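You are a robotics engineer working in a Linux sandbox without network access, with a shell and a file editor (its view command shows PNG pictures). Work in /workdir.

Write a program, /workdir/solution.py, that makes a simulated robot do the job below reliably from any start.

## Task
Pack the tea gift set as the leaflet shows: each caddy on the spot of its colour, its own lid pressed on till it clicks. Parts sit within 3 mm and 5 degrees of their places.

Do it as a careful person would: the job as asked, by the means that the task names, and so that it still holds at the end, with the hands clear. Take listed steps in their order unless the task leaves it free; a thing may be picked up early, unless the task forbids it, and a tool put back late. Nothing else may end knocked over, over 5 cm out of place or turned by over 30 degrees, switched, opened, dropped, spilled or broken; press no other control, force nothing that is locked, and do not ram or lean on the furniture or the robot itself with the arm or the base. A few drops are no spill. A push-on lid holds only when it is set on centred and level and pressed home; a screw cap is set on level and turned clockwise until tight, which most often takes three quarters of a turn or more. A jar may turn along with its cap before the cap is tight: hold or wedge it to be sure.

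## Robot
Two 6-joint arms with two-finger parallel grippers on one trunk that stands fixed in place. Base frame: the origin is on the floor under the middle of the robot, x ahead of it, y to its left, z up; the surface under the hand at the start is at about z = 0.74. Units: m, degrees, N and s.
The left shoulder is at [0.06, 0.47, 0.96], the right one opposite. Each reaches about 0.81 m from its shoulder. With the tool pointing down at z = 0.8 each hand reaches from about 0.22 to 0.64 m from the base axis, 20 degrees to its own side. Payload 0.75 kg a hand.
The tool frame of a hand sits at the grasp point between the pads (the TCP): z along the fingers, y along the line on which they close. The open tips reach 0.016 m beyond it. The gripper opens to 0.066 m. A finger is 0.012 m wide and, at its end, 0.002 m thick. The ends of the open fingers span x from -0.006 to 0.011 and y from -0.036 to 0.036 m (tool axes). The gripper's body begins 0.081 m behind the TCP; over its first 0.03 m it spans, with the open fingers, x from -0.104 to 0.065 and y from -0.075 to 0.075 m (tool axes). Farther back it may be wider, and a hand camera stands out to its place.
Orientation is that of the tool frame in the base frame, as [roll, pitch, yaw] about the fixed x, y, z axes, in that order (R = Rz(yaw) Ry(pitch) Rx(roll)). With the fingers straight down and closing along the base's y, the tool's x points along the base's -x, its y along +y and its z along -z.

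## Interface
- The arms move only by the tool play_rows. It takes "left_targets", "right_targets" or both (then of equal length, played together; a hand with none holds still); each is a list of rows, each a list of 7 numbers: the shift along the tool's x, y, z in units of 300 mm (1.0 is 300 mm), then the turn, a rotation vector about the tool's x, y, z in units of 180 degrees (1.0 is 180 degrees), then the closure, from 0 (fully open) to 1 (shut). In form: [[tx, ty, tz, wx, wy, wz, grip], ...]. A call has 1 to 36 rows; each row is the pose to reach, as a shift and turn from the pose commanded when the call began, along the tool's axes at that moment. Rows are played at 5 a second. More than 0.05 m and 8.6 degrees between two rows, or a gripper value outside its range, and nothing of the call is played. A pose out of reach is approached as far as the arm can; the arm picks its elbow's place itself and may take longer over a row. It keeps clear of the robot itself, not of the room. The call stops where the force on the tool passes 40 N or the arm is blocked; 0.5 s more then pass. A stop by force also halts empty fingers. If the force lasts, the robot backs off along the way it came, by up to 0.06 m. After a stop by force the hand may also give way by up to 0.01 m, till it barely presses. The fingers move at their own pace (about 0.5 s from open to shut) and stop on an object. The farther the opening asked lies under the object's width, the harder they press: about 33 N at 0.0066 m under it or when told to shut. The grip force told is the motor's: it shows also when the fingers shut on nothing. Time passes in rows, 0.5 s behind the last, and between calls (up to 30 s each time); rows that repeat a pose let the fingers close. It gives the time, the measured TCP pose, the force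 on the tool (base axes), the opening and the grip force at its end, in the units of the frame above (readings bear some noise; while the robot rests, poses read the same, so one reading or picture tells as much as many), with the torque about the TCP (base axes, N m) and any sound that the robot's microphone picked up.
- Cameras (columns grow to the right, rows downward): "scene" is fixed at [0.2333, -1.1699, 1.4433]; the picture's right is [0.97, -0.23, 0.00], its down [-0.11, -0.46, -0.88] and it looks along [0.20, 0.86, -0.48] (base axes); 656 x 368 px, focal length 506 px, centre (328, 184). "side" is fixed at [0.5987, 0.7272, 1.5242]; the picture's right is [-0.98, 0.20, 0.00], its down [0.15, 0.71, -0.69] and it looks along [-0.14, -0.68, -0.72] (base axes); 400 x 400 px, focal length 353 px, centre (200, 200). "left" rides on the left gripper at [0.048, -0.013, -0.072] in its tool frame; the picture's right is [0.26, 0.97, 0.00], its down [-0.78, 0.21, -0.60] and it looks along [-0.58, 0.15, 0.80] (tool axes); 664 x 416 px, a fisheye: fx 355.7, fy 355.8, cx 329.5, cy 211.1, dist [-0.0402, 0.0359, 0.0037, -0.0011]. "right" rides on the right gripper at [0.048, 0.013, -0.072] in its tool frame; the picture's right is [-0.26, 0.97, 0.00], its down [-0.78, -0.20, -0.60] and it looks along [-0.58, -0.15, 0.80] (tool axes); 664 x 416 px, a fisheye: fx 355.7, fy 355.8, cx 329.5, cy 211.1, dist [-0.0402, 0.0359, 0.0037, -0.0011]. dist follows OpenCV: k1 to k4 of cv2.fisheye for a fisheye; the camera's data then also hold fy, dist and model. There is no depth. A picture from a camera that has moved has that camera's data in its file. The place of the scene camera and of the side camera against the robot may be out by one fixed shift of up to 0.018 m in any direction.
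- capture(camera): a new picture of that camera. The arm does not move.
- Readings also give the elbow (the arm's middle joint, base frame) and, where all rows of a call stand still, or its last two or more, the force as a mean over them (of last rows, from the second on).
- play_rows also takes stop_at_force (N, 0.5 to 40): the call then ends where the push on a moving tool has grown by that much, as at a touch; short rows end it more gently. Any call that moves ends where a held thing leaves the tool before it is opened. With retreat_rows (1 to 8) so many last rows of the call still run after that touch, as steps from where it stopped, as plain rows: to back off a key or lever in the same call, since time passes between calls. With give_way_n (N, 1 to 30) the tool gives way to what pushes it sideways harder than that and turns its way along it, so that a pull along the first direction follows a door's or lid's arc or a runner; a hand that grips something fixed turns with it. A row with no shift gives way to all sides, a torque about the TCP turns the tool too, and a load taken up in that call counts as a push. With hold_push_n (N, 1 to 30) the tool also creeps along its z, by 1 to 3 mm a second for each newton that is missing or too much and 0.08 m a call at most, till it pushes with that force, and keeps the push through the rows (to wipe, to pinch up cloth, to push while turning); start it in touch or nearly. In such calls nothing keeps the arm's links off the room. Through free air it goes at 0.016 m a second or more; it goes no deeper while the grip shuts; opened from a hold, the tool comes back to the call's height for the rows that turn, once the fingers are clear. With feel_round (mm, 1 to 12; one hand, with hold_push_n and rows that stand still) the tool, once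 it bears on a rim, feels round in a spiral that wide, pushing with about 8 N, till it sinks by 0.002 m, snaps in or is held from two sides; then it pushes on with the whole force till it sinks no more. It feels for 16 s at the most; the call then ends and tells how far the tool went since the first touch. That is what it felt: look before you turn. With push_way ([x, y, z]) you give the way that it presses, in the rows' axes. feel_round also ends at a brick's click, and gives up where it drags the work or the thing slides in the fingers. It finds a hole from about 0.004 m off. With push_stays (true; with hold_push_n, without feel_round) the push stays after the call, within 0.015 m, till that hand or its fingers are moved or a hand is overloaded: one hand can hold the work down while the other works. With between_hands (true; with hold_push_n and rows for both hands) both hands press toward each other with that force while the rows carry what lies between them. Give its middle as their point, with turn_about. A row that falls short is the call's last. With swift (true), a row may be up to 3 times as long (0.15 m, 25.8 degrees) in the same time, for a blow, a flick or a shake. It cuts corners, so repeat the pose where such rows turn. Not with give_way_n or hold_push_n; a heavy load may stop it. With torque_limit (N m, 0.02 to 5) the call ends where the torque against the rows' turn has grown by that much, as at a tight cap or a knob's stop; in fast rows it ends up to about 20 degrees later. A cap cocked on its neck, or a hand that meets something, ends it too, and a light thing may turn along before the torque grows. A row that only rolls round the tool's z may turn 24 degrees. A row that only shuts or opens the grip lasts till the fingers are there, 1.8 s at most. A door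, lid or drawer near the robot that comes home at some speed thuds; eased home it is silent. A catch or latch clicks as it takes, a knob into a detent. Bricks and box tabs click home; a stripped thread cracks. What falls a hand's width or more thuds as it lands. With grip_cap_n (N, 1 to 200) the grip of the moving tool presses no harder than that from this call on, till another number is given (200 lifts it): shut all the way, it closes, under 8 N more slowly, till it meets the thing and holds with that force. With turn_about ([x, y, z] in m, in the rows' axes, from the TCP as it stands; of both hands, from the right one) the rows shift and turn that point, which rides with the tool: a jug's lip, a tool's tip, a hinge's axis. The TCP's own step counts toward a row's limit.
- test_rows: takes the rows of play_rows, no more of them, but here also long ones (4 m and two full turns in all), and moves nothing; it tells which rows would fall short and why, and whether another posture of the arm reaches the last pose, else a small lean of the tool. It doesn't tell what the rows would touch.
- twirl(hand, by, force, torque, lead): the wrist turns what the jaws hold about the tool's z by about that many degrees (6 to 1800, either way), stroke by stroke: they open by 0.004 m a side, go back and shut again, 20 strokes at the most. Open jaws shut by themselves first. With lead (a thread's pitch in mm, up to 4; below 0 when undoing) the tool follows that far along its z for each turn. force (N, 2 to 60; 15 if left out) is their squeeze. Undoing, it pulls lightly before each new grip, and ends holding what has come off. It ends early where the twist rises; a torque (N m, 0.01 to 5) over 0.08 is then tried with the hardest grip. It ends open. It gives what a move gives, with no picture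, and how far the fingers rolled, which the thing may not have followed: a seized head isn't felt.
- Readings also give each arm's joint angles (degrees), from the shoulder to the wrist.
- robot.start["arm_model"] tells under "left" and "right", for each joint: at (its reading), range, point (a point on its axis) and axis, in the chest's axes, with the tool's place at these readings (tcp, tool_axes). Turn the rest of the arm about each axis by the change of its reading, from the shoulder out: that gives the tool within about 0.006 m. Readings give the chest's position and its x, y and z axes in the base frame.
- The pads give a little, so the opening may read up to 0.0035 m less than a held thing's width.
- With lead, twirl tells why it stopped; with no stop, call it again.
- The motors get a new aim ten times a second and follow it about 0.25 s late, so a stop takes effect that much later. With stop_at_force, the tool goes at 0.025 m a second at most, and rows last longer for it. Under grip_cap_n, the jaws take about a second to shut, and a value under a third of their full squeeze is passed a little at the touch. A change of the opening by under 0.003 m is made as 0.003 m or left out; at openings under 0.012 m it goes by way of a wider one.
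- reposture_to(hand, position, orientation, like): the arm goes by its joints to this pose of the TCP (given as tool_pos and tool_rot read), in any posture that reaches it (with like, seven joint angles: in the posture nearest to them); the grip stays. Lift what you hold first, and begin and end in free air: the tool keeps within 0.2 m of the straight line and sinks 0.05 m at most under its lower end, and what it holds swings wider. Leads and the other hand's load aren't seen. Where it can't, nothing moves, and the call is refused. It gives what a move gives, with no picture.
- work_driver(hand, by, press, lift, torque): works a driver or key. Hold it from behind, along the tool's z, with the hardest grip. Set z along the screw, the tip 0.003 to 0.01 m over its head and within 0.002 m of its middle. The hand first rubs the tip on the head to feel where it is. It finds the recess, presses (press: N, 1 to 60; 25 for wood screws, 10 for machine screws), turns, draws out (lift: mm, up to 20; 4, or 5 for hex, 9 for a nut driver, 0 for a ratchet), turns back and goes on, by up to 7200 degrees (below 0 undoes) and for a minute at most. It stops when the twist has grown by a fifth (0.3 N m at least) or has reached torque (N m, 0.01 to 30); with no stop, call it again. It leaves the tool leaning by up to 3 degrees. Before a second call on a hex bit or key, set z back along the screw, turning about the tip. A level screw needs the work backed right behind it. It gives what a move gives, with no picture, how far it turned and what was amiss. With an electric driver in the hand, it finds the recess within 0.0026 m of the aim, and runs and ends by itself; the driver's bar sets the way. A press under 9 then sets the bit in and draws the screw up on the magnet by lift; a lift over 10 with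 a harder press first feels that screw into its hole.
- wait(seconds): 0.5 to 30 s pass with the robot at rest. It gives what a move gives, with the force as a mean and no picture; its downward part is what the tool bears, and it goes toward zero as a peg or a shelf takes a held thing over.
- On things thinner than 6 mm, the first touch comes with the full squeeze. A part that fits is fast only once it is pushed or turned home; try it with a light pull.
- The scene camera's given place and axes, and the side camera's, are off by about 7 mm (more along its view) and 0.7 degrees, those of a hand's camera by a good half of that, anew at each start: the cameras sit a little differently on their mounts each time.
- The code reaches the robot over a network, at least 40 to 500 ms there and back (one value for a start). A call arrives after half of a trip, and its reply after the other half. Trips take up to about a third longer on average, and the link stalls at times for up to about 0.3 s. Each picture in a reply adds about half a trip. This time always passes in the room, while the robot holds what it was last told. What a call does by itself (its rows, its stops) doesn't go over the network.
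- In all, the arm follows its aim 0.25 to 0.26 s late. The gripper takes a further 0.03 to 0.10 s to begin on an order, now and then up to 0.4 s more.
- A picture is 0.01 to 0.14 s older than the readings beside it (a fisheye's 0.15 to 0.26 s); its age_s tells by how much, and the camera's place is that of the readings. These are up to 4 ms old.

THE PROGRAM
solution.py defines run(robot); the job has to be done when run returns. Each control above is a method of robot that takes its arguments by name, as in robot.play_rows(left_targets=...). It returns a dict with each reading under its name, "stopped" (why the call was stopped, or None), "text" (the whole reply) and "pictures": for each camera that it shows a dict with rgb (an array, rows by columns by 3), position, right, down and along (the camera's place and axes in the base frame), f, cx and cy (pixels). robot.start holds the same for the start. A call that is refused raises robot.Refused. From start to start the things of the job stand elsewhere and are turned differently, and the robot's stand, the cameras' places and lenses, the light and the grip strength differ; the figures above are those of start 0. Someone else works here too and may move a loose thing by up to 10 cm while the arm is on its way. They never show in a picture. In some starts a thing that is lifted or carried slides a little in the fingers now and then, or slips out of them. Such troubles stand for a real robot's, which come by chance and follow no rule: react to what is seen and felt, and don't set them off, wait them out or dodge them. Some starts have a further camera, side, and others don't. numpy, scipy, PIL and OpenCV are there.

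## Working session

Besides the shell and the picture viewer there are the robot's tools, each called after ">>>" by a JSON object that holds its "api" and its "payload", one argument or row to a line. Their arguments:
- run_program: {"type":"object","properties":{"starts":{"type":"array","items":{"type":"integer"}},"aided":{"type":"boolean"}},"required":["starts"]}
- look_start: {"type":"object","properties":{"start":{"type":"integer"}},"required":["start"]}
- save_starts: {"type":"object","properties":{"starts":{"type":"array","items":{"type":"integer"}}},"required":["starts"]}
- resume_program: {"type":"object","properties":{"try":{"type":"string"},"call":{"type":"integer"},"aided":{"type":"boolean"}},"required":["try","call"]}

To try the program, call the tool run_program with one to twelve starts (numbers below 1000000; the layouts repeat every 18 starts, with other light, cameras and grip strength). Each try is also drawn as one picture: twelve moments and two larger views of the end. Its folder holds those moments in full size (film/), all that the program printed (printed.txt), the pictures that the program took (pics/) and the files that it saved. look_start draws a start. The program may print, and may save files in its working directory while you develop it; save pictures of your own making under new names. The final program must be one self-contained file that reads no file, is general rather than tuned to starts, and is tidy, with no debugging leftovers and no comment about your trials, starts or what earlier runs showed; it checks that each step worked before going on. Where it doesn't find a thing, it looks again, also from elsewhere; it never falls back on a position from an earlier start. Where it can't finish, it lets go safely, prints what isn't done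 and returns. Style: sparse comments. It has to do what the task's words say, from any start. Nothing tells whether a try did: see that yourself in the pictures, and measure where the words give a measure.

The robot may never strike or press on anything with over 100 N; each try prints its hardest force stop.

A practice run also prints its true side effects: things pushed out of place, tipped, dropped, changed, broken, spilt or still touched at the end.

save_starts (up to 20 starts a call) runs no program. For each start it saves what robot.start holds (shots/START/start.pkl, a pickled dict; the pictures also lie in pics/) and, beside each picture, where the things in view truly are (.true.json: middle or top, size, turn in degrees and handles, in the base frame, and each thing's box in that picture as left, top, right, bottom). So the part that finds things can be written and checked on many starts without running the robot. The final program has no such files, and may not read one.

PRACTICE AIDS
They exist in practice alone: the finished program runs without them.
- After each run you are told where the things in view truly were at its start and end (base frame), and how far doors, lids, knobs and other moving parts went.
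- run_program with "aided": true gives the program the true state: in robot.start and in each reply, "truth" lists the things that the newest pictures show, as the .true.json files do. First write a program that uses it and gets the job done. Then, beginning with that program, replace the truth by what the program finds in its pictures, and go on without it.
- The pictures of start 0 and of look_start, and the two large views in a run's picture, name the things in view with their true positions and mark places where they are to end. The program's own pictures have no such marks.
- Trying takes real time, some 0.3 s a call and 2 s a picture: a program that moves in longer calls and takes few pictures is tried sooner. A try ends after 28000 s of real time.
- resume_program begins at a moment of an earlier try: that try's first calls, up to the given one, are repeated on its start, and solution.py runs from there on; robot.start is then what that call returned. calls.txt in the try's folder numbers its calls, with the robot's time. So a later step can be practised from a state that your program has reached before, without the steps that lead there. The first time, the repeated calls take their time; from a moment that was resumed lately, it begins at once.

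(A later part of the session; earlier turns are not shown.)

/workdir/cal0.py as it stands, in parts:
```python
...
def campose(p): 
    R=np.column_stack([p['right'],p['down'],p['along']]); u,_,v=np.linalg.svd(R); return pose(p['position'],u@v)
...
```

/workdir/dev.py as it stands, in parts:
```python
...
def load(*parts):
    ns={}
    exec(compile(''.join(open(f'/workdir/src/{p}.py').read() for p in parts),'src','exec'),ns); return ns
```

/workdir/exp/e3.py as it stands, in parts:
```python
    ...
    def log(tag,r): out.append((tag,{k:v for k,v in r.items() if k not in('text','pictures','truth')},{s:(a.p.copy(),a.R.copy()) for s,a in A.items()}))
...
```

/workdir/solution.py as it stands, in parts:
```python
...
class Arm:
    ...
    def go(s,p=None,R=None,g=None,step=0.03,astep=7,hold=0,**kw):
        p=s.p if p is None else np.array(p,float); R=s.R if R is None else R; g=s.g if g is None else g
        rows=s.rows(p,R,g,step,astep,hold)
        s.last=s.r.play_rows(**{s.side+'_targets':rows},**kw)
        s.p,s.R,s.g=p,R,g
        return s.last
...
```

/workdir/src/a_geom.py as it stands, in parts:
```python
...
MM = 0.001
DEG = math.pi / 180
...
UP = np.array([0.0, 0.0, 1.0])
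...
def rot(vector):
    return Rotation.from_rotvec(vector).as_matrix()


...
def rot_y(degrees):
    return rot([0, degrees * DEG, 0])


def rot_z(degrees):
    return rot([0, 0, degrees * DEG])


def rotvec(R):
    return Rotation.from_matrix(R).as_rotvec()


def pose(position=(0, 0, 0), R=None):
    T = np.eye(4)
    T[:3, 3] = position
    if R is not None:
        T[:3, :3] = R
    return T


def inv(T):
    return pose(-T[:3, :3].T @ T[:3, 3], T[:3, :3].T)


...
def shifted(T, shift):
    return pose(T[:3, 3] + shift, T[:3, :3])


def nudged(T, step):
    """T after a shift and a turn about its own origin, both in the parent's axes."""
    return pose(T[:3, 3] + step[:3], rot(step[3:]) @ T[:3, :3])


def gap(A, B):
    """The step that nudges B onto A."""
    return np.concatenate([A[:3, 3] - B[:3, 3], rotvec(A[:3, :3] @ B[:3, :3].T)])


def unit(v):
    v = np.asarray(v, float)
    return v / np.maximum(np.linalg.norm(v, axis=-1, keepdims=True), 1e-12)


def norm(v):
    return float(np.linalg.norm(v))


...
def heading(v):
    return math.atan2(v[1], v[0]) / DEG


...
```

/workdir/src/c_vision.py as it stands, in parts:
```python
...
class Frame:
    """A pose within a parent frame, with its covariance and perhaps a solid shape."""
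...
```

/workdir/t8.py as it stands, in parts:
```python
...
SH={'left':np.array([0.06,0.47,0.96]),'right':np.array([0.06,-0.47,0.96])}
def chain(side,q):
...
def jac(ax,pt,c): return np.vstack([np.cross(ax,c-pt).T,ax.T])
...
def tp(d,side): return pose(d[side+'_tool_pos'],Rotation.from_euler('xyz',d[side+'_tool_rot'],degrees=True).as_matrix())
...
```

```bash
cd /workdir && cat > t9.py <<'E'
from t8 import *
import matplotlib; matplotlib.use('Agg')
E
python -c "import matplotlib" ; cat > t9.py <<'E'
from t8 import *
import sys
L=pickle.load(open(sys.argv[1],'rb'))
q0={}
for tag,r,c in L:
    row=f'{tag:5s}'
    for s in ('left','right'):
        T=tp(r,s); C=pose(*c[s]); az=heading(T[:3,3]-SH[s]); Z=rot_z(az)
        q=np.delete(r[s+'_joint angles'],2); g=gap(T,C); ax,pt,F=chain(s,q); e=np.linalg.solve(jac(ax,pt,F[:3,3]),g)/DEG
        row+=' |'+''.join(f'{v:6.1f}' for v in Z.T@g[:3]*1e3)+' j'+''.join(f'{v:6.2f}' for v in e)
        if s=='left': row+=' F'+''.join(f'{v:5.1f}' for v in Z.T@r[s+'_ft_force'])
    print(row)
E
python t9.py runs/004_start0/log.pkl
```

```text
wait  |  -0.9  -0.5   5.3 j -0.08 -0.78  0.37  0.58 -0.09 -0.38 F  0.7  0.8  2.3 |  -0.1   0.0   5.5 j -0.19 -0.64 -0.17  0.46  0.41 -0.35
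wait  |  -1.1  -0.4   4.8 j -0.09 -0.77  0.46  0.60 -0.19 -0.40 F  0.7  0.5  1.4 |  -0.2   0.1   5.2 j -0.18 -0.57 -0.21  0.46  0.49 -0.34
wait  |  -1.2  -0.3   4.5 j -0.07 -0.77  0.53  0.50 -0.26 -0.22 F  1.5 -0.6  1.6 |  -0.6  -0.1   4.7 j -0.20 -0.61 -0.06  0.47  0.37 -0.36
wait  |  -1.5  -0.4   4.1 j -0.06 -0.75  0.55  0.50 -0.19 -0.21 F  0.1  0.1  1.4 |  -0.7  -0.0   4.5 j -0.20 -0.61 -0.02  0.47  0.33 -0.36
wait  |  -1.6  -0.5   3.7 j -0.06 -0.74  0.60  0.49 -0.26 -0.20 F -0.2  0.3  1.3 |  -0.8   0.0   4.2 j -0.19 -0.55 -0.05  0.46  0.40 -0.35
wait  |  -1.6  -0.3   3.3 j -0.07 -0.66  0.52  0.50 -0.16 -0.22 F  0.4 -0.7  1.0 |  -0.8   0.0   4.0 j -0.19 -0.53 -0.03  0.46  0.37 -0.35
z+    |  -1.7  -0.3   1.1 j -0.08 -0.51  0.73  0.51 -0.52 -0.23 F -0.3 -0.3  0.8 |  -1.2   0.1   1.9 j -0.18 -0.40  0.20  0.46  0.10 -0.34
z+    |  -2.2  -0.4  -1.2 j -0.06 -0.34  0.86  0.50 -0.62 -0.22 F -3.3  0.2 -1.8 |  -1.7   0.1  -0.2 j -0.18 -0.22  0.36  0.46 -0.04 -0.34
z+    |  -3.3  -0.4  -3.8 j -0.06 -0.16  0.96  0.50 -0.50 -0.21 F -3.8 -0.0 -1.3 |  -2.1   0.2  -1.1 j -0.17 -0.05  0.29  0.46  0.17 -0.33
z+    |  -2.5  -0.5  -3.6 j -0.06 -0.03  0.70  0.49 -0.37 -0.20 F -4.3 -0.1 -1.0 |  -2.9   0.3  -2.7 j -0.15  0.03  0.48  0.45  0.09 -0.30
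z+    |  -2.7  -0.5  -4.9 j -0.06  0.08  0.76  0.49 -0.44 -0.19 F -3.7  0.0 -0.7 |  -1.9   0.2  -2.6 j -0.17  0.20  0.20  0.45  0.19 -0.32
z+    |  -2.9  -0.6  -6.0 j -0.05  0.26  0.59  0.47 -0.15 -0.16 F -3.4  0.4 -0.9 |  -1.5   0.3  -3.2 j -0.15  0.31  0.17  0.45  0.12 -0.29
z+    |  -2.8  -0.3  -7.2 j -0.08  0.40  0.57  0.49 -0.17 -0.21 F -2.7 -0.8 -1.9 |  -1.6   0.3  -4.2 j -0.15  0.41  0.22  0.45  0.07 -0.30
z+    |  -3.2  -0.4  -9.0 j -0.07  0.54  0.64  0.48 -0.18 -0.19 F -2.7  0.4 -2.3 |  -0.8   0.4  -4.8 j -0.14  0.59  0.08  0.45  0.03 -0.28
z+    |  -3.5  -0.2 -10.8 j -0.10  0.67  0.76  0.50 -0.33 -0.23 F -1.2 -0.3 -2.1 |  -1.6   0.3  -6.2 j -0.16  0.72  0.16  0.45  0.12 -0.40
z+    |  -3.8  -0.3 -12.3 j -0.09  0.82  0.76  0.49 -0.28 -0.21 F  0.5  0.2 -2.0 |  -1.4   0.1  -6.6 j -0.19  0.85  0.06  0.45  0.20 -0.42
z+    |  -3.7  -0.3 -12.9 j -0.08  0.93  0.67  0.49 -0.20 -0.20 F -0.1 -0.8 -2.6 |  -1.8   0.1  -8.3 j -0.18  0.94  0.26  0.45  0.00 -0.41
z+    |  -3.3  -0.3 -13.8 j -0.08  1.05  0.65  0.48 -0.30 -0.20 F -0.5 -0.9 -3.5 |  -2.3   0.3  -9.8 j -0.15  1.02  0.45  0.45 -0.16 -0.38
z+    |  -2.5  -0.2 -13.6 j -0.09  1.17  0.41  0.48 -0.18 -0.20 F -1.0  0.1 -2.7 |  -2.0   0.1 -10.0 j -0.18  1.13  0.33  0.45 -0.05 -0.41
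z+    |  -2.8  -0.2 -15.4 j -0.10  1.29  0.54  0.49 -0.33 -0.21 F  1.1  0.0 -3.1 |  -2.2   0.5 -10.0 j -0.12  1.15  0.29  0.44  0.06 -0.35
z-    |  -2.6  -0.2 -12.7 j -0.10  1.09  0.35  0.49 -0.04 -0.21 F  0.1  0.6 -3.2 |  -2.0   0.5  -7.5 j -0.12  0.97  0.05  0.44  0.39 -0.34
z-    |  -2.3  -0.1 -10.3 j -0.10  0.95  0.08  0.49  0.36 -0.21 F  1.1  0.4 -0.8 |  -1.1   0.6  -5.4 j -0.16  0.88 -0.23  0.55  0.56 -0.33
z-    |  -1.1  -0.3  -7.5 j -0.08  0.74  0.03  0.47  0.14 -0.19 F  5.0  0.7 -0.3 |  -0.0   0.4  -3.1 j -0.18  0.67 -0.39  0.55  0.52 -0.35
z-    |  -0.9  -0.3  -5.3 j -0.09  0.62 -0.23  0.47  0.51 -0.19 F  1.8 -0.4  0.1 |   0.3   1.0  -2.5 j -0.11  0.57 -0.36  0.55  0.39 -0.28
z-    |   0.2  -0.5  -2.5 j -0.06  0.44 -0.38  0.46  0.44 -0.15 F  2.2 -0.3  0.9 |   0.9   1.3  -1.1 j -0.05  0.41 -0.39  0.55  0.28 -0.23
z-    |   1.5  -0.2  -0.1 j -0.09  0.32 -0.54  0.48  0.32 -0.20 F  3.3  1.2  0.3 |   0.2   1.5  -0.7 j -0.03  0.27 -0.26  0.55  0.29 -0.20
z-    |   0.5  -0.2   0.2 j -0.09  0.12 -0.28  0.48  0.26 -0.20 F  4.0 -0.1  1.1 |   1.0   1.5   1.1 j -0.03  0.10 -0.37  0.55  0.27 -0.21
z-    |   0.9  -0.2   2.2 j -0.09 -0.05 -0.34  0.48  0.29 -0.20 F  2.2 -0.4  1.2 |   1.4   1.5   2.6 j -0.04  0.02 -0.55  0.56  0.43 -0.33
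z-    |   0.6  -0.5   2.3 j -0.06 -0.07 -0.35  0.46  0.43 -0.16 F  2.9  0.6  2.2 |   1.7   1.3   3.6 j -0.06 -0.06 -0.63  0.56  0.50 -0.35
z-    |  -0.0  -0.5   3.5 j -0.05 -0.31 -0.17  0.46  0.38 -0.16 F  2.0  0.3  1.9 |   0.8   1.4   4.1 j -0.05 -0.25 -0.46  0.56  0.51 -0.34
z-    |   0.4  -0.6   4.8 j -0.04 -0.42 -0.19  0.46  0.31 -0.15 F  1.5 -0.6  2.5 |   1.2   1.2   4.4 j -0.07 -0.26 -0.49  0.57  0.46 -0.37
z-    |   0.8  -0.6   6.6 j -0.04 -0.54 -0.34  0.46  0.47 -0.15 F  1.4 -0.3  1.9 |   1.8   0.6   4.3 j -0.11 -0.15 -0.64  0.46  0.49 -0.36
z-    |   1.2  -0.4   6.2 j -0.07 -0.47 -0.33  0.48  0.30 -0.19 F  1.1 -0.6  2.4 |   1.7   0.6   4.8 j -0.12 -0.22 -0.65  0.46  0.57 -0.37
z-    |   1.9  -0.4   5.9 j -0.06 -0.29 -0.60  0.48  0.49 -0.18 F  1.2  0.6  2.7 |   2.2   0.6   4.0 j -0.12 -0.07 -0.70  0.47  0.47 -0.38
z-    |   1.6  -0.2   5.6 j -0.10 -0.37 -0.37  0.51  0.24 -0.25 F  0.9  0.3  1.1 |   2.3   0.5   4.3 j -0.12 -0.08 -0.75  0.47  0.53 -0.38
z-    |   1.4  -0.5   5.0 j -0.05 -0.27 -0.48  0.48  0.46 -0.19 F  0.4 -0.3  1.7 |   2.0   0.8   3.6 j -0.09 -0.09 -0.59  0.47  0.38 -0.35
r+    |  -0.4  -0.2   1.8 j -0.09 -0.21 -0.01  0.51  0.23 -0.24 F -2.6  0.6  0.5 |   0.5   0.8   3.1 j -0.09 -0.32 -0.15  0.47  0.17 -0.36
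r+    |  -1.9  -0.4   0.4 j -0.06 -0.32  0.42  0.50 -0.00 -0.21 F -5.5  0.1 -0.1 |  -1.2   0.7   2.2 j -0.15 -0.42  0.17  0.59  0.15 -0.47
r+    |  -2.1  -0.5   0.2 j -0.05 -0.38  0.61  0.49 -0.23 -0.19 F -6.1  0.5  1.0 |  -1.5   0.8   1.0 j -0.14 -0.28  0.21  0.58  0.18 -0.46
r+    |  -1.9  -0.3   0.7 j -0.08 -0.40  0.54  0.51 -0.14 -0.23 F -5.0  0.4 -0.8 |  -2.1   0.8   0.8 j -0.13 -0.35  0.36  0.58  0.10 -0.46
r+    |  -1.6  -0.2   1.2 j -0.11 -0.37  0.38  0.60 -0.01 -0.42 F -6.0 -0.3  0.3 |  -2.4   0.9   0.8 j -0.13 -0.42  0.46  0.58  0.06 -0.45
r+    |  -1.6  -0.4   0.6 j -0.07 -0.34  0.46  0.50 -0.12 -0.21 F -6.2  0.9  0.4 |  -3.0   0.5   0.5 j -0.17 -0.49  0.63  0.59 -0.04 -0.49
r+    |  -2.5  -0.4   1.1 j -0.07 -0.53  0.69  0.49 -0.15 -0.20 F -6.7  0.5 -1.0 |  -2.0   0.9   1.3 j -0.12 -0.39  0.31  0.58  0.18 -0.43
r+    |  -2.2  -0.5   1.5 j -0.05 -0.52  0.58  0.47 -0.06 -0.17 F -6.5  0.3 -0.5 |  -2.1   0.8   0.9 j -0.13 -0.38  0.38  0.58  0.10 -0.44
r+    |  -1.2  -0.6   1.4 j -0.04 -0.32  0.25  0.46  0.06 -0.16 F -6.0 -0.2 -1.1 |  -1.9   0.9   1.5 j -0.11 -0.37  0.25  0.58  0.23 -0.42
r+    |  -1.9  -0.5   0.8 j -0.06 -0.36  0.43  0.48  0.04 -0.18 F -6.6 -0.5  1.2 |  -0.5   1.1   1.3 j -0.08 -0.19  0.02  0.56  0.17 -0.29
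r-    |  -0.3  -0.5   0.9 j -0.05 -0.08 -0.09  0.47  0.27 -0.17 F -2.9  0.3  0.9 |   1.1   1.0   1.3 j -0.09  0.11 -0.43  0.56  0.32 -0.30
r-    |   1.1  -0.5   0.6 j -0.06  0.19 -0.49  0.47  0.40 -0.17 F  3.1  0.0  1.2 |   2.5   1.1   1.1 j -0.09  0.37 -0.78  0.56  0.42 -0.29
r-    |   1.5  -0.6  -1.2 j -0.04  0.45 -0.59  0.46  0.34 -0.15 F  2.7 -0.1  1.7 |   1.5   1.0  -1.2 j -0.10  0.58 -0.66  0.56  0.48 -0.30
r-    |   1.9  -0.6  -3.2 j -0.04  0.81 -0.89  0.46  0.59 -0.15 F  3.9  0.1 -0.2 |   1.1   1.2  -4.0 j -0.06  0.90 -0.58  0.56  0.38 -0.27
r-    |   1.1  -0.4  -6.2 j -0.07  0.99 -0.64  0.49  0.35 -0.20 F  6.4  0.1  0.4 |   1.3   1.1  -5.0 j -0.09  1.06 -0.61  0.56  0.36 -0.30
r-    |   0.9  -0.8  -8.7 j -0.00  1.25 -0.64  0.38  0.28  0.03 F  6.1  0.3 -0.9 |   1.0   1.1  -5.5 j -0.09  1.17 -0.69  0.56  0.52 -0.30
r-    |   1.3  -0.7 -10.1 j -0.03  1.52 -0.86  0.47  0.45 -0.16 F  6.4 -0.2 -0.9 |   0.5   1.2  -5.2 j -0.07  1.06 -0.57  0.56  0.51 -0.28
r-    |   0.6  -0.8 -10.8 j -0.02  1.50 -0.71  0.46  0.41 -0.14 F  6.9 -0.3 -1.2 |   0.1   1.1  -5.7 j -0.09  1.09 -0.50  0.57  0.52 -0.31
r-    |   0.1  -0.8 -11.3 j -0.02  1.47 -0.54  0.47  0.27 -0.15 F  6.8  0.4 -0.9 |   0.2   1.1  -5.5 j -0.09  1.09 -0.55  0.57  0.56 -0.40
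r-    |  -0.2  -0.8 -11.0 j -0.02  1.39 -0.47  0.47  0.27 -0.15 F  7.7  0.2 -1.4 |  -0.2   1.2  -5.9 j -0.08  0.99 -0.30  0.57  0.32 -0.40
r-    |  -0.1  -0.7 -10.3 j -0.03  1.35 -0.52  0.48  0.38 -0.17 F  6.6  0.2 -1.0 |  -0.0   1.0  -5.2 j -0.11  0.97 -0.42  0.58  0.45 -0.43
r-    |  -0.6  -1.0 -10.8 j -0.00  1.30 -0.34  0.46  0.23 -0.13 F  6.5 -0.1 -1.5 |   0.6   0.9  -5.5 j -0.11  1.10 -0.54  0.57  0.45 -0.33
r-    |  -0.9  -0.7 -10.9 j -0.03  1.26 -0.23  0.49  0.17 -0.17 F  7.7 -0.3 -1.4 |   0.5   1.2  -4.9 j -0.08  0.99 -0.49  0.57  0.41 -0.30
r-    |  -0.0  -0.7 -10.8 j -0.03  1.40 -0.49  0.49  0.29 -0.18 F  6.2 -0.2 -1.6 |   0.7   1.1  -5.6 j -0.09  1.13 -0.56  0.57  0.43 -0.31
r+    |  -1.9  -0.8 -10.3 j -0.02  1.00  0.13  0.48 -0.03 -0.16 F  2.0 -0.2 -1.3 |  -0.9   1.2  -5.6 j -0.08  0.86 -0.15  0.57  0.30 -0.31
r+    |  -2.7  -0.8  -8.7 j -0.02  0.68  0.36  0.48 -0.04 -0.16 F -2.6 -1.0 -1.7 |  -2.3   1.1  -5.4 j -0.09  0.60  0.19  0.57  0.21 -0.31
r+    |  -3.3  -0.8  -7.8 j -0.02  0.42  0.67  0.48 -0.29 -0.16 F -2.8 -0.5 -1.2 |  -3.6   1.1  -5.1 j -0.09  0.31  0.57  0.57  0.03 -0.31
r+    |  -2.4  -0.7  -4.1 j -0.03  0.12  0.50  0.48 -0.12 -0.17 F -3.2  0.3 -1.1 |  -3.2   1.1  -2.7 j -0.09 -0.00  0.54  0.57  0.07 -0.31
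r+    |  -2.2  -0.9  -1.9 j -0.01 -0.11  0.49  0.46 -0.08 -0.13 F -4.0 -0.3 -0.8 |  -3.2   0.9  -1.3 j -0.11 -0.27  0.66  0.57 -0.09 -0.34
r+    |  -2.0  -0.6   0.6 j -0.04 -0.39  0.54  0.48 -0.15 -0.17 F -5.2  0.1 -0.4 |  -1.9   1.0   0.8 j -0.10 -0.33  0.32  0.57  0.11 -0.31
r+    |  -1.8  -0.7   0.3 j -0.03 -0.35  0.53  0.47 -0.18 -0.15 F -6.1 -0.3 -0.5 |  -2.2   1.2   1.1 j -0.07 -0.41  0.38  0.57  0.13 -0.29
r+    |  -2.6  -0.7  -0.1 j -0.03 -0.45  0.79  0.47 -0.34 -0.15 F -6.2  0.8  0.0 |  -1.8   1.0  -0.2 j -0.10 -0.19  0.31  0.57  0.08 -0.31
t+    |  -2.4  -1.7   0.3 j  0.09 -0.44  0.70  0.38 -0.25  0.03 F -5.5  0.5 -1.6 |  -1.7   0.1  -0.1 j -0.23 -0.23  0.36  0.58 -0.03 -0.45
t+    |  -2.3  -2.8   0.3 j  0.21 -0.39  0.57  0.36 -0.08  0.05 F -4.4  0.1 -0.1 |  -1.5  -0.7   0.0 j -0.34 -0.14  0.20  0.59  0.14 -0.56
t+    |  -1.6  -2.7   0.9 j  0.22 -0.36  0.42  0.27 -0.06  0.05 F -6.7 -0.2 -0.3 |  -1.3  -0.7   0.3 j -0.34 -0.19  0.21  0.59  0.08 -0.56
t+    |  -1.5  -2.6   1.1 j  0.21 -0.35  0.37  0.27 -0.02  0.04 F -4.7 -0.0  0.5 |  -1.5  -0.4   0.2 j -0.29 -0.21  0.28  0.59  0.04 -0.52
t+    |  -1.3  -2.8   1.1 j  0.22 -0.31  0.30  0.26  0.01  0.06 F -3.9 -1.5  0.0 |  -1.4   0.2   0.3 j -0.21 -0.21  0.26  0.58  0.06 -0.43
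t+    |  -1.6  -2.4   0.8 j  0.18 -0.34  0.41  0.30 -0.07 -0.01 F -3.4  0.1 -0.1 |  -1.6  -0.1   0.1 j -0.25 -0.16  0.22  0.59  0.15 -0.47
t+    |  -1.4  -1.3   0.9 j  0.07 -0.31  0.35  0.30 -0.03 -0.02 F -3.0  0.4  1.0 |  -1.4  -1.0   0.1 j -0.38 -0.14  0.18  0.60  0.16 -0.61
t+    |  -1.3  -2.4   0.9 j  0.20 -0.29  0.31  0.20 -0.02  0.17 F -3.4 -0.2 -0.1 |  -1.3   0.0   0.5 j -0.29 -0.15  0.12  0.70  0.23 -0.56
t-    |  -1.4  -1.2   0.0 j  0.05 -0.20  0.30  0.31 -0.00 -0.05 F -4.9 -0.4  0.2 |  -1.2   1.1   0.5 j -0.14 -0.13  0.08  0.69  0.24 -0.41
t-    |  -0.4  -0.0   0.7 j -0.11 -0.12  0.06  0.53  0.07 -0.27 F -5.3  0.4 -0.6 |  -1.1   2.2   0.6 j  0.06 -0.12  0.05  0.56  0.26 -0.15
t-    |  -0.2   0.5   0.8 j -0.18 -0.09 -0.01  0.58  0.11 -0.37 F -2.0 -0.0  0.6 |  -1.0   2.9   0.6 j  0.16 -0.10  0.02  0.56  0.28 -0.15
t-    |  -0.3   0.8   0.6 j -0.19 -0.10  0.05  0.51  0.06 -0.25 F -1.7  0.6  0.7 |  -1.2   2.7   0.5 j  0.13 -0.13  0.09  0.56  0.24 -0.18
t-    |  -0.1   0.2   0.5 j -0.14 -0.05 -0.02  0.54  0.07 -0.31 F -3.5  1.5  0.6 |  -1.1   3.5   0.5 j  0.25 -0.12  0.07  0.55  0.25 -0.06
t-    |  -0.1  -0.4   0.5 j -0.06 -0.05 -0.01  0.49  0.07 -0.20 F -2.9 -1.2  0.1 |  -1.0   3.2   0.7 j  0.19 -0.11  0.01  0.55  0.30 -0.11
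t-    |  -0.0   0.1   0.5 j -0.13 -0.04 -0.03  0.54  0.08 -0.30 F -3.4 -1.1 -0.1 |  -0.9   3.6   0.8 j  0.25 -0.10 -0.02  0.55  0.32 -0.05
t-    |   0.3   0.1   0.5 j -0.13  0.01 -0.12  0.54  0.11 -0.30 F  0.6 -0.3 -0.9 |  -0.8   2.9   0.6 j  0.15 -0.07 -0.03  0.55  0.30 -0.15
t-    |   0.2   0.2   0.4 j -0.14  0.00 -0.08  0.55  0.08 -0.32 F  0.7  0.6  1.3 |  -0.9   3.2   0.9 j  0.21 -0.10 -0.05  0.55  0.35 -0.10
t-    |  -0.1  -0.3   0.3 j -0.08 -0.04  0.01  0.50  0.03 -0.22 F -0.1 -0.4  0.6 |  -0.7   3.6   0.9 j  0.26 -0.07 -0.09  0.54  0.36 -0.04
t-    |  -0.2   0.6   0.2 j -0.19 -0.05  0.05  0.59  0.00 -0.40 F  0.3  0.2  1.0 |  -0.5   3.1   0.7 j  0.19 -0.08 -0.03  0.55  0.21 -0.12
t-    |  -0.2   0.6   0.0 j -0.18 -0.03  0.06  0.58 -0.03 -0.38 F  0.1  1.3 -0.1 |  -0.6   2.4   0.8 j  0.14 -0.04 -0.11  0.44  0.36 -0.11
wx+   |  -0.4   0.8  -0.1 j -0.25 -0.03  0.04  0.78  0.09 -0.44 F -3.4  1.1  0.4 |  -0.5   2.4   0.9 j  0.18 -0.09 -0.05  0.33  0.25 -0.17
wx+   |   0.2  -0.2   0.2 j -0.16  0.02 -0.08  0.85  0.04 -0.45 F  0.5 -0.2  1.4 |  -0.3   2.7   0.9 j  0.27 -0.07 -0.09  0.21  0.26 -0.06
wx+   |   0.0   0.2   0.1 j -0.17 -0.01 -0.01  0.67  0.00 -0.17 F -3.2  0.3 -0.1 |   0.1   1.1   1.1 j -0.08 -0.05 -0.14  0.56  0.21 -0.32
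wx+   |   0.2  -0.7   0.3 j -0.09 -0.01 -0.05  0.72  0.02 -0.53 F  2.8  0.3  0.0 |   0.1   2.1   0.9 j  0.09 -0.04 -0.12  0.44  0.17 -0.23
wx-   |   0.1  -0.6   0.2 j  0.09 -0.00 -0.03 -0.13  0.03  0.07 F -1.9 -0.3 -0.7 |   0.6   1.8   0.9 j -0.14 -0.05 -0.07  0.93 -0.03 -0.66
wx-   |  -1.1  -1.9  -0.6 j  0.20  0.02 -0.05 -0.00  0.42  0.09 F -3.7  0.0 -0.6 |   0.7   0.6   0.7 j -0.29 -0.03 -0.07  0.93 -0.06 -0.67
wx-   |  -1.0  -2.1  -0.6 j  0.20  0.03 -0.06  0.09  0.43 -0.04 F -2.2 -0.5 -1.1 |   0.5   0.9   0.6 j -0.25 -0.00 -0.10  0.92  0.03 -0.57
wx-   |  -1.0  -1.6  -0.5 j  0.11  0.03 -0.08  0.26  0.45 -0.31 F -4.1  0.3  0.0 |   0.3   0.8   0.5 j -0.27 -0.03 -0.05  0.92 -0.01 -0.55
wx-   |  -0.8  -1.8  -0.4 j  0.23  0.05 -0.13 -0.21  0.48  0.30 F -4.7  0.6 -0.7 |   0.1   1.7   0.5 j -0.19  0.04 -0.16  1.02  0.23 -0.47
wy+   |  -0.9  -2.1  -0.3 j  0.23 -0.18  0.40 -0.04 -0.33  0.15 F -5.9 -1.0 -0.4 |  -1.2   1.0   0.5 j -0.19 -0.24  0.26  0.80 -0.01 -0.47
wy+   |  -2.3  -2.0  -0.5 j  0.10 -0.37  0.75  0.46 -0.38 -0.26 F -5.8 -0.4 -0.6 |  -1.1   0.9   0.6 j -0.16 -0.47  0.61  0.69 -0.53 -0.38
wy+   |  -1.0  -1.7   0.4 j  0.09 -0.13  0.08  0.37  0.25 -0.27 F -6.0 -0.0 -0.4 |  -1.9   0.8   0.5 j -0.13 -0.35  0.43  0.56 -0.07 -0.28
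wy+   |  -1.5  -0.9   0.6 j -0.12 -0.22  0.20  0.89  0.23 -0.76 F -4.8 -0.5  0.9 |  -2.0   0.7   0.4 j -0.14 -0.49  0.66  0.56 -0.37 -0.29
wy-   |   0.1  -0.9   1.2 j -0.09  0.05 -0.42  0.73  0.67 -0.43 F  1.5 -0.6  0.5 |  -1.8   0.7   0.5 j -0.14 -0.16  0.13  0.56  0.34 -0.28
wy-   |   0.6  -0.8   0.0 j -0.09  0.24 -0.51  0.74  0.56 -0.45 F  3.5  1.3  0.8 |   0.9   1.4   0.3 j -0.09  0.14 -0.28  0.66  0.14 -0.19
wy-   |   0.7  -0.8  -1.6 j -0.10  0.51 -0.73  0.76  0.82 -0.47 F  3.3  0.5  1.3 |   1.8   1.6  -0.2 j -0.06  0.38 -0.54  0.66  0.26 -0.17
wy-   |   0.9  -0.1  -3.9 j -0.08  0.72 -0.63  0.44  0.50 -0.23 F  4.2 -0.8  0.9 |   0.6   1.7  -4.1 j -0.05  0.70 -0.24  0.67  0.04 -0.17
wy-   |  -0.3  -0.6  -7.0 j -0.08  0.90 -0.38  0.62  0.38 -0.37 F  6.0 -0.8 -0.9 |   0.0   1.8  -5.0 j -0.03  0.96 -0.47  0.66  0.51 -0.15
wz+   |  -0.4   1.0  -7.2 j -0.19  0.89 -0.33  0.39  0.33 -0.29 F  4.5  0.4 -0.6 |  -0.7   1.8  -6.0 j -0.02  0.91 -0.18  0.64  0.28  0.07
wz+   |  -0.5  -0.2  -6.9 j  0.03  0.85 -0.32 -0.01  0.37  0.14 F  4.9 -0.2  0.1 |  -0.8   1.8  -5.9 j -0.01  0.89 -0.17  0.64  0.29 -0.03
wz+   |  -0.7   0.2  -6.9 j -0.06  0.81 -0.25  0.16  0.33  0.02 F  5.0  0.5  0.5 |  -0.8   1.8  -5.8 j  0.04  0.88 -0.18  0.51  0.31 -0.02
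wz+   |  -0.6   0.3  -6.8 j -0.17  0.82 -0.27  0.67  0.34 -0.57 F  2.2 -0.4 -0.7 |  -0.8   1.6  -5.7 j -0.09  0.77 -0.02  0.76  0.08 -0.37
wz-   |  -0.5   0.3  -6.6 j -0.06  0.79 -0.24  0.15  0.24  0.02 F  2.8 -0.0 -0.6 |  -0.8   1.4  -5.6 j -0.13  0.76 -0.03  0.77  0.09 -0.41
wz-   |  -0.6  -1.7  -6.5 j  0.07  0.75 -0.19  0.46  0.23 -0.02 F  3.3 -0.3 -1.4 |  -0.7   1.2  -5.3 j -0.16  0.76 -0.09  0.79  0.15 -0.55
wz-   |  -0.6  -1.7  -6.4 j  0.14  0.75 -0.21  0.14  0.25  0.20 F  3.2 -0.4 -1.8 |  -0.7   1.1  -5.2 j -0.18  0.74 -0.08  0.81  0.16 -0.67
wz-   |  -0.6  -2.3  -6.3 j  0.09  0.73 -0.20  0.66  0.26 -0.25 F  1.2 -0.7 -1.3 |  -0.7   1.0  -5.1 j -0.20  0.74 -0.10  0.82  0.17 -0.70
wz-   |  -0.5  -1.8  -6.1 j  0.13  0.70 -0.16  0.28  0.16 -0.10 F  3.0 -0.8 -0.9 |  -0.7   0.9  -5.1 j -0.21  0.73 -0.09  0.83  0.16 -0.72
up    |  -2.7  -2.0 -18.1 j  0.13  1.45  0.79  0.34 -0.74 -0.23 F  0.2 -0.5 -3.0 |  -1.9   0.7 -12.2 j -0.25  1.17  0.68  0.78 -0.55 -0.66
wait  |  -2.6  -1.9 -17.4 j  0.12  1.41  0.71  0.34 -0.62 -0.24 F  0.7 -0.7 -2.3 |  -2.1   1.0 -11.2 j -0.21  1.07  0.62  0.78 -0.39 -0.62
wait  |  -2.3  -1.9 -16.7 j  0.11  1.38  0.66  0.35 -0.64 -0.25 F  0.8 -0.1 -3.1 |  -1.9   1.0 -10.8 j -0.21  1.03  0.61  0.78 -0.44 -0.61
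wait  |  -2.1  -1.7 -16.2 j  0.10  1.32  0.69  0.36 -0.71 -0.27 F  0.4  0.8 -2.5 |  -1.5   1.0 -10.6 j -0.21  1.01  0.60  0.78 -0.51 -0.62
wait  |  -2.0  -1.7 -15.7 j  0.09  1.30  0.62  0.36 -0.62 -0.28 F  1.0 -0.0 -2.4 |  -1.4   1.0 -10.2 j -0.20  1.01  0.52  0.78 -0.43 -0.61
wait  |  -1.6  -1.8 -15.0 j  0.11  1.29  0.52  0.34 -0.61 -0.25 F  2.1 -0.0 -2.6 |  -1.2   1.2  -9.7 j -0.18  0.95  0.52  0.78 -0.46 -0.59
wait  |  -1.5  -1.8 -14.5 j  0.10  1.26  0.46  0.35 -0.52 -0.26 F  1.6  0.1 -1.6 |  -1.2   1.1  -9.3 j -0.19  0.94  0.45  0.78 -0.39 -0.59
wait5 |  -1.2  -1.3 -12.4 j  0.07  1.07  0.41  0.30 -0.49 -0.16 F  1.3 -1.0 -1.9 |  -0.9   1.0  -8.0 j -0.16  0.79  0.42  0.67 -0.40 -0.52
dn    |   1.5  -0.8  -1.2 j  0.01  0.40 -0.45  0.33  0.15 -0.23 F  3.0 -0.1  1.1 |   1.7   1.1  -0.1 j -0.14  0.25 -0.33  0.68 -0.02 -0.52
dn    |   1.1  -0.4   4.5 j -0.05 -0.30 -0.29  0.38  0.19 -0.32 F  1.7 -0.0  1.9 |   1.6   1.1   4.0 j -0.14 -0.26 -0.39  0.69  0.15 -0.53
dn    |   1.3  -0.0   6.1 j -0.10 -0.47 -0.25  0.44  0.13 -0.41 F  2.5  0.1  1.9 |   2.1   1.0   3.6 j -0.15 -0.17 -0.45  0.70  0.12 -0.57
dn    |   2.5  -0.0   6.3 j -0.09 -0.25 -0.71  0.44  0.47 -0.41 F  0.4 -0.4  2.1 |   1.4   1.8   5.5 j -0.05 -0.44 -0.45  0.70  0.39 -0.49
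dn    |   1.5  -0.1   6.2 j -0.06 -0.49 -0.25  0.35  0.14 -0.24 F  1.5 -0.1  1.4 |   1.2   1.8   5.6 j -0.04 -0.50 -0.38  0.71  0.38 -0.50
up    |  -3.7  -0.3 -16.9 j -0.09  1.31  0.82  0.52 -0.62 -0.40 F  0.1 -0.0 -2.5 |  -2.6   1.8 -10.3 j -0.04  0.96  0.62  0.68 -0.38 -0.45
dn    |  -0.9   0.1   6.4 j -0.07 -0.91  0.43  0.29 -0.11 -0.11 F  1.5  0.9  0.5 |   1.4   1.8   2.9 j -0.04 -0.26 -0.18  0.72 -0.06 -0.50
up    |  -5.1  -1.3 -17.6 j  0.05  1.16  1.19  0.36 -0.75 -0.06 F -0.0  0.2 -3.6 |  -2.7   1.7 -11.3 j -0.07  1.03  0.73  0.69 -0.56 -0.48
dn    |  -0.4  -1.5   5.8 j  0.13 -0.70  0.12  0.10  0.18  0.04 F  1.8 -0.6  1.2 |   1.4   3.2   3.7 j  0.10 -0.34 -0.23  0.81  0.06 -0.42
up    |  -4.8  -1.8 -14.6 j  0.14  0.97  0.88  0.18 -0.25 -0.10 F -0.4 -0.4 -3.1 |  -2.7   3.0 -11.0 j  0.12  0.99  0.73  0.67 -0.52 -0.29
dn    |   1.6  -1.6   9.1 j  0.14 -0.57 -0.82  0.07  1.10  0.09 F  1.0  0.1  1.8 |   2.8   3.2   4.4 j  0.15 -0.08 -0.76  0.69  0.44 -0.30
r     |  -2.6  -0.1   2.6 j -0.04 -0.65  0.59  0.23  0.17 -0.20 F -5.0 -0.6  0.3 |  -2.1   3.3   1.1 j  0.15 -0.50  0.58  0.68 -0.18 -0.27
r     |   1.1   1.2  -8.1 j -0.20  1.37 -1.08  0.33  0.92 -0.42 F  6.1 -0.3 -1.1 |   1.3   3.1  -6.0 j  0.13  1.22 -0.66  0.70  0.34 -0.33
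t     |  -0.6   3.3  -8.8 j -0.39  1.11 -0.44  0.22  0.45 -0.18 F  2.0  0.7 -2.4 |  -0.7   2.2  -6.4 j -0.02  0.83  0.03  0.79 -0.11 -0.73
t     |   0.2  -2.3  -8.8 j  0.12  1.32 -0.87  0.51  0.86 -0.37 F  3.9 -0.2 -1.4 |   0.2   1.4  -6.9 j  0.00  1.04 -0.19  0.47 -0.05 -0.24
still |   0.4  -1.5  -8.7 j  0.07  1.30 -0.82  0.39  0.73 -0.33 F  3.3 -0.3 -1.6 |   0.0   1.6  -6.9 j -0.02  1.02 -0.15  0.59 -0.07 -0.33
still |   0.3  -1.4  -8.5 j  0.06  1.27 -0.82  0.39  0.75 -0.34 F  4.0  0.1 -1.0 |  -0.1   1.6  -6.9 j -0.02  1.00 -0.13  0.59 -0.08 -0.32
still |   0.4  -1.3  -8.3 j  0.05  1.27 -0.85  0.40  0.79 -0.35 F  3.9  0.0 -1.0 |  -0.2   1.7  -6.8 j -0.01  0.98 -0.11  0.59 -0.07 -0.32Traceback (most recent call last):
  File "<string>", line 1, in <module>
    import matplotlib
ModuleNotFoundError: No module named 'matplotlib'
```

```bash
cd /workdir
cat > t10.py <<'E'
from t8 import *
import collections
M=collections.defaultdict(list)
for s in range(18):
    d=pickle.load(open(f'shots/{s}/start.pkl','rb'))
    for side in('left','right'): m=inv(tp(d,side))@campose(d['pictures'][side]); M[side].append([*m[:3,3]*1e3,*rotvec(m[:3,:3])/DEG])
for side in M: print(np.mean(M[side],0),np.std(M[side],0))
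p=d['pictures']['left']; print({k:v for k,v in p.items() if k!='rgb'}); print({k:v for k,v in d.items() if k not in('pictures','text','arm_model')})
for fn in ('runs/004_start0/log.pkl','runs/004_start2/log.pkl'):
  L=pickle.load(open(fn,'rb'))
  for s in('left','right'):
    E=[];TT=[]
    for tag,r,c in L:
        T=tp(r,s); C=pose(*c[s]); q=np.delete(r[s+'_joint angles'],2); ax,pt,F=chain(s,q); J=jac(ax,pt,F[:3,3])
        E.append(np.linalg.solve(J,gap(T,C))); TT.append(J.T@np.r_[r[s+'_ft_force'],r[s+'_moment']])
    E=np.array(E);TT=np.array(TT)
    print(s,[ (round(np.polyfit(E[:,j],TT[:,j],1)[0]),round(np.corrcoef(E[:,j],TT[:,j])[0,1],2)) for j in range(6)],np.percentile(E/DEG,[3,97],axis=0).round(2).tolist(), np.percentile(TT,[3,97],axis=0).round(2)[:,1:3].tolist())
E
python t10.py
```

```text
[ 48.2441 -12.7585 -71.5448 -31.1304 -23.9816  72.4392] [0.2264 0.2429 0.1798 0.0705 0.0471 0.0658]
[ 48.2235  12.7968 -71.6735 -25.6517 -33.3824 100.7926] [0.4065 0.391  0.221  0.0485 0.062  0.0549]
{'position': array([0.3941, 0.2825, 1.0591]), 'right': array([-0.2572,  0.9663,  0.0057]), 'down': array([0.7816, 0.2045, 0.5893]), 'along': array([ 0.5683,  0.1561, -0.8078]), 'f': 355.7, 'cx': 329.5, 'cy': 211.1, 'fy': 355.8, 'dist': array([-0.0402,  0.0359,  0.0037, -0.0011]), 'model': 'fisheye', 'age_s': 0.202}
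{'stopped': None, 'time': 0.0, 'left_tool_pos': [0.4415, 0.2961, 0.9874], 'left_tool_rot': [179.7, -0.6, 180.0], 'left_ft_force': [-0.9, 0.1, 0.4], 'left_moment': [-0.01, 0.01, 0.01], 'left_width': 0.0661, 'left_finger_force': 0.0, 'left_joint angles': [24.5, 13.2, 0.0, 86.8, 0.0, 80.8, 24.5], 'left_elbow': [0.1749, 0.4179, 1.2391], 'right_tool_pos': [0.3381, -0.1009, 1.0382], 'right_tool_rot': [-179.3, -0.6, -179.7], 'right_ft_force': [-0.3, 0.2, 0.5], 'right_moment': [0.0, 0.0, 0.03], 'right_width': 0.0661, 'right_finger_force': 0.0, 'right_joint angles': [53.0, 21.6, 0.0, 64.3, 0.0, 95.0, 52.7], 'right_elbow': [0.16, -0.3369, 1.217], 'chest position': [-0.0, -0.0002, 0.96], 'chest axes': [[1.0, 0.0004, 0.0], [-0.0004, 1.0, 0.0], [0.0, 0.0, 1.0]]}
left [(47, np.float64(0.3)), (33, np.float64(0.54)), (97, np.float64(0.75)), (0, np.float64(0.01)), (-42, np.float64(-0.46)), (-2, np.float64(-0.24))] [[-0.19, -0.75, -0.85, 0.01, -0.62, -0.45], [0.21, 1.41, 0.81, 0.74, 0.78, 0.13]] [[-1.16, -1.56], [1.57, 1.97]]
right [(19, np.float64(0.18)), (20, np.float64(0.41)), (99, np.float64(0.71)), (3, np.float64(0.07)), (-17, np.float64(-0.14)), (0, np.float64(-0.0))] [[-0.29, -0.54, -0.68, 0.44, -0.5, -0.67], [0.2, 1.13, 0.65, 0.9, 0.52, -0.05]] [[-0.73, -1.62], [0.98, 1.46]]
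left [(33, np.float64(0.2)), (43, np.float64(0.65)), (122, np.float64(0.83)), (2, np.float64(0.09)), (-71, np.float64(-0.61)), (-2, np.float64(-0.23))] [[-0.19, -0.4, -0.8, -0.31, -0.1, -0.4], [0.27, 1.5, 0.48, 0.35, 0.85, 0.45]] [[-1.13, -1.48], [1.6, 1.65]]
right [(17, np.float64(0.16)), (25, np.float64(0.45)), (122, np.float64(0.81)), (6, np.float64(0.11)), (-48, np.float64(-0.29)), (1, np.float64(0.14))] [[-0.38, -0.75, -0.35, 0.57, -0.48, -0.73], [0.09, 0.98, 0.97, 0.89, 0.27, -0.17]] [[-0.96, -1.59], [1.24, 1.78]]
```

```bash
cd /workdir && python - <<'E'
import re
s=open('src/a_geom.py').read()
s=s.replace("""    return Rotation.from_rotvec(vector).as_matrix()
""","""    return cv2.Rodrigues(np.array(vector, float))[0]
""")
open('src/a_geom.py','w').write(s)
E
cat > src/e_arm.py <<'E'

# ---------------------------------------------------------------- arms

LINKS = np.array([(0, 0, 0), (0.06, 0, 0.3), (0, 0, 0.3), (0, 0, 0), (0, 0, 0), (0, 0, 0.1997)])
AXES = (2, 1, 1, 2, 1, 2)
LIMITS = np.array([(-150, 150), (-90, 66), (20, 165), (-110, 110), (10, 121), (-168, 168)]) * DEG
SPAN = 0.598
STIFFNESS = np.array([45.0, 110.0, 110.0, 12.0, 25.0, 10.0])
OPEN = 0.066


def chain(q):
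    """Joint axes, points on them and the tool's pose, seen from the shoulder."""
    R, p, axes, points = np.eye(3), np.zeros(3), [], []
    for value, axis, link in zip(q, AXES, LINKS):
        axes.append(R[:, axis])
        points.append(p)
        R = R @ rot(value * np.eye(3)[axis])
        p = p + R @ link
    return np.array(axes), np.array(points), pose(p, R)


def jacobian(q, offset=(0, 0, 0)):
    axes, points, T = chain(q)
    return np.vstack([np.cross(axes, T[:3, 3] + offset - points).T, axes.T])


def solve(T):
    """Elbow-up joint angles for a tool pose seen from the shoulder, and the wrist's distance."""
    wrist = T[:3, 3] - LINKS[5, 2] * T[:3, 2]
    upper, fore, crank = norm(LINKS[1]), LINKS[2, 2], math.atan2(LINKS[1, 0], LINKS[1, 2])
    span, yaw = norm(wrist), math.atan2(wrist[1], wrist[0])
    bend = math.acos(max(-1.0, min(1.0, (span ** 2 - upper ** 2 - fore ** 2) / (2 * upper * fore))))
    pitch = math.atan2(norm(wrist[:2]), wrist[2]) - math.atan2(fore * math.sin(bend), upper + fore * math.cos(bend))
    M = (rot([0, 0, yaw]) @ rot([0, pitch + bend, 0])).T @ T[:3, :3]
    return np.array([yaw, pitch - crank, bend + crank, math.atan2(M[1, 2], M[0, 2]),
                     math.acos(max(-1.0, min(1.0, M[2, 2]))), math.atan2(M[2, 1], -M[2, 0])]), span


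def tool(azimuth, lean, roll=0.0):
    """Fingers pointing down, then leaned toward the azimuth; the camera is on the lower side."""
    return rot_z(azimuth) @ rot_y(-lean) @ np.diag([-1.0, 1.0, -1.0]) @ rot_z(roll)


def eased(count):
    u = np.arange(1, count + 1) / count
    return u - 0.6 * np.sin(2 * np.pi * u) / (2 * np.pi)


class Arm:
    """One arm: its calibration, its hand, and motion that makes up for joint friction and sag."""

    def __init__(self, robot, side):
        self.robot, self.side = robot, side
        sign = 1 if side == "left" else -1
        self.shoulder = np.array([0.06, 0.47 * sign, 0.96])
        right, along = unit([0.256 * sign, 0.9667, 0.0004]), unit([-0.5766, 0.1528 * sign, 0.8026])
        down = unit(np.cross(along, right))
        self.mount = pose([0.0482, -0.0128 * sign, -0.0716], np.column_stack([np.cross(down, along), down, along]))
        self.camera = self.mount.copy()
        self.offsets, self.base, self.flange = np.zeros(6), pose(self.shoulder), pose()
        self.lag = np.array([[0.2, 1.3, 0.55, 0.35, 0.45, 0.3], [-0.2, -0.45, -0.5, -0.25, -0.3, -0.3]]) * DEG
        self.held, self.grip, self.gain, self.sounds = None, 0.0, np.ones(3), ""
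        self.read(robot.start)
        self.command, self.synced = chain(self.q)[2], False

    def read(self, reply):
        R = Rotation.from_euler("xyz", reply[self.side + "_tool_rot"], degrees=True).as_matrix()
        self.width, self.force = reply[self.side + "_width"], np.array(reply[self.side + "_ft_force"])
        self.reply = reply
        self.place(pose(reply[self.side + "_tool_pos"], R))

    def place(self, reading):
        self.q = solve(shifted(reading, -self.shoulder))[0]
        self.hand = Frame(self.true(self.q))
        if self.held:
            self.held.parent = self.hand

    def true(self, q):
        return self.base @ chain(q + self.offsets)[2] @ self.flange

    def joints(self, T, margin=0.0):
        """Readings at which the hand truly is at T, or None where it can't be."""
        q, span = solve(inv(self.base) @ T @ inv(self.flange))
        q = q - self.offsets
        if span > SPAN - margin or np.any(q < LIMITS[:, 0]) or np.any(q > LIMITS[:, 1]):
            return None
        return q

    def sensitivity(self, q):
        """How the true hand pose changes with the joint offsets, the base and the flange."""
        T, H = self.true(q), np.zeros((6, 18))
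        H[:, :6] = np.kron(np.eye(2), self.base[:3, :3]) @ jacobian(q + self.offsets)
        H[:, 6:12] = np.eye(6)
        H[:3, 9:12] = np.cross(np.eye(3), T[:3, 3] - self.base[:3, 3]).T
        H[:, 12:] = np.kron(np.eye(2), T[:3, :3])
        return H

    def correct(self, step):
        self.offsets = self.offsets + step[:6]
        self.base, self.flange = nudged(self.base, step[6:12]), nudged(self.flange, step[12:])

    def sync(self):
        """Makes the commanded pose known again."""
        T = chain(self.q - self.lag.mean(0))[2]
        reply = self.robot.reposture_to(
            hand=self.side, position=(T[:3, 3] + self.shoulder).tolist(),
            orientation=Rotation.from_matrix(T[:3, :3]).as_euler("xyz", degrees=True).tolist())
        self.command, self.synced = T, True
        self.read(reply)

    def play(self, aims):
        """Commands a sequence of joint angles; tells whether all of it was played."""
        poses, last = [], solve(self.command)[0]
        for aim in aims:
            step = gap(chain(aim)[2], chain(last)[2])
            count = math.ceil(max(norm(step[:3]) / 0.045, norm(step[3:]) / (8 * DEG), 0.5))
            poses += [chain(last + (aim - last) * (k + 1) / count)[2] for k in range(count)]
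            last = aim
        for first in range(0, len(poses), 36):
            steps = [inv(self.command) @ T for T in poses[first:first + 36]]
            rows = [[*map(float, S[:3, 3] / 0.3), *map(float, rotvec(S[:3, :3]) / np.pi), self.grip] for S in steps]
            self.read(self.robot.play_rows(**{self.side + "_targets": rows}))
            self.command = self.command @ steps[-1]
            self.sounds += self.reply["text"]
            if self.reply["stopped"]:
                self.command, self.synced = chain(self.q - self.lag.mean(0))[2], False
                return False
        return True

    def yielding(self, q, force, point):
        """How far the joints give when the tool presses with a force at a point of its frame."""
        return jacobian(q, chain(q)[2][:3, :3] @ point)[:3].T @ force / STIFFNESS

    def follow(self, path, free=True, bearing=True):
        """Leads the joints along a path, each commanded ahead by its friction, then relaxes them."""
        at, way, aims = self.q.copy(), np.zeros(6), []
        for q in path:
            moves = np.abs(q - at) > 0.06 * DEG
            way, at = np.where(moves, np.sign(q - at), way), np.where(moves, q, at)
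            lag = np.where(way == 0, self.lag.mean(0), self.lag[(way > 0).astype(int), range(6)])
            aims.append(q - lag)
        rest = path[-1] - self.lag.mean(0)
        if self.held and bearing:
            load = self.yielding(path[-1], self.held.kind.weight * UP, self.held.T[:3, 3])
            aims, rest = [aim + load for aim in aims], rest + load
        done = self.play(aims + [aims[-1], aims[-1], rest])
        if done and free:
            miss = np.clip(self.q - path[-1], -0.6 * DEG, 0.6 * DEG)
            for row, sign in enumerate((-1, 1)):
                self.lag[row] += 0.5 * miss * (way == sign)
        return done

    def line(self, T, step):
        """Joint angles along the straight way to T, or None where it leaves the reach."""
        start = self.true(self.q)
        way = gap(T, start)
        count = math.ceil(max(norm(way[:3]) / step, norm(way[3:]) / (5 * DEG), 0.5))
        path = [self.joints(nudged(start, way * u), -0.004) for u in eased(count)]
        return None if any(q is None for q in path) else path

    def move(self, T, step=0.02, **options):
        path = self.line(T, step)
        return path is not None and self.follow(path, **options)

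    def jaws(self, opening):
        self.grip = float(np.clip((OPEN - opening) / OPEN, 0, 1))
        self.play([solve(self.command)[0]] * 3)
E
cat > exp/e4.py <<'E'

import pickle
def run(robot):
    out=[]
    for side,p,lean in(('left',np.array([0.38,0.10,0.88]),0),('right',np.array([0.40,-0.13,0.88]),35)):
        a=Arm(robot,side); t=a.reply['time']; a.sync(); print('sync',a.reply['time']-t,a.reply['text'][:0],(a.q-solve(a.command)[0])/DEG)
        az=heading(p-a.shoulder); Z=rot_z(az); T=pose(p,tool(az,lean))
        if side=='left': T=pose([0.52,0.12,0.90],tool(-37,28))
        a.move(T,0.03); rng=np.random.default_rng(1); errs=[]
        for k in range(16):
            d=rng.normal(size=3)*[[8,8,8],[1.5,1.5,0]][k%2]*MM
            T=shifted(T if k%2 else pose(T[:3,3]*0.5+0.5*(p if side=='right' else np.array([0.52,0.12,0.90])),T[:3,:3]),d)
            a.move(T); g=gap(a.hand.T,T); errs.append(g); print(side,k,(Z.T@g[:3]*1e3).round(1),(g[3:]/DEG).round(1))
        q=a.q; a.read(robot.wait(seconds=4)); print('creep',(a.q-q)/DEG,'lag',(a.lag/DEG).round(2))
        if side=='left':
            a.move(pose([0.3,0.4,1.0],tool(0,0)),0.04); continue
        a.jaws(0.0)
        T=pose([0.40,-0.13,0.80],tool(az,35)); a.move(T)
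        for k in range(10):
            T=shifted(T,[0,0,-0.005]); a.move(T,free=False); g=gap(a.hand.T,T); print('down',T[2,3].round(3),(Z.T@g[:3]*1e3).round(1),(g[3:]/DEG).round(1),(Z.T@a.force).round(1))
        q0=a.q.copy(); tip=np.array([0.0088,0,0.0167])
        for F in(2,5,10,15,20,25,30,20,10,0):
            aim=q0+a.yielding(q0,-F*UP,tip)-a.lag.mean(0); ok=a.play([aim]*5)
            J=jacobian(a.q); w=np.r_[a.reply['right_mean force'],a.reply['right_moment']]
            print('F',F,ok,'meas',(Z.T@w[:3]).round(1),'dq',((a.q-q0)/DEG).round(2),'e',((a.q-aim-a.lag.mean(0))/DEG).round(2),'tau',(J.T@w).round(2))
        a.move(pose([0.40,-0.13,0.86],tool(az,35)))
        ld=[t for t in robot.start['truth'] if t['name']=='long divider'][0]['centre']
        c=np.array([ld[0]+0.055,ld[1]+0.2,0.749])
        T=pose(c+[-0.02,-0.09,0.09],tool(45,25)); a.move(T)
        T=pose(c+[-0.02,-0.09,0.045],tool(45,25)); a.move(T)
        robot.capture(camera='right'); robot.capture(camera='scene')
        for k in range(8):
            T=shifted(T,[0,-0.008,0]); a.move(T,free=False); g=gap(a.hand.T,T); print('side',(g[:3]*1e3).round(1),a.force)
        robot.capture(camera='right'); robot.capture(camera='scene')
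        a.move(shifted(T,[0,0.06,0])); a.move(shifted(T,[-0.03,0.06,0.1]))
        print(a.reply['text'])
E
cat > mk.sh <<'E'
#!/bin/bash
# usage: mk.sh parts... (names in src/ or paths) -> solution.py
cd /workdir; : > solution.py
for p in "$@"; do if [ -f src/$p.py ]; then cat src/$p.py >> solution.py; else cat $p >> solution.py; fi; done
python -c "import ast;ast.parse(open('/workdir/solution.py').read())" && wc -l solution.py
E
chmod +x mk.sh; ./mk.sh a_geom p0_palette b_shape c_vision e_arm exp/e4.py
```

```text
620 solution.py
```

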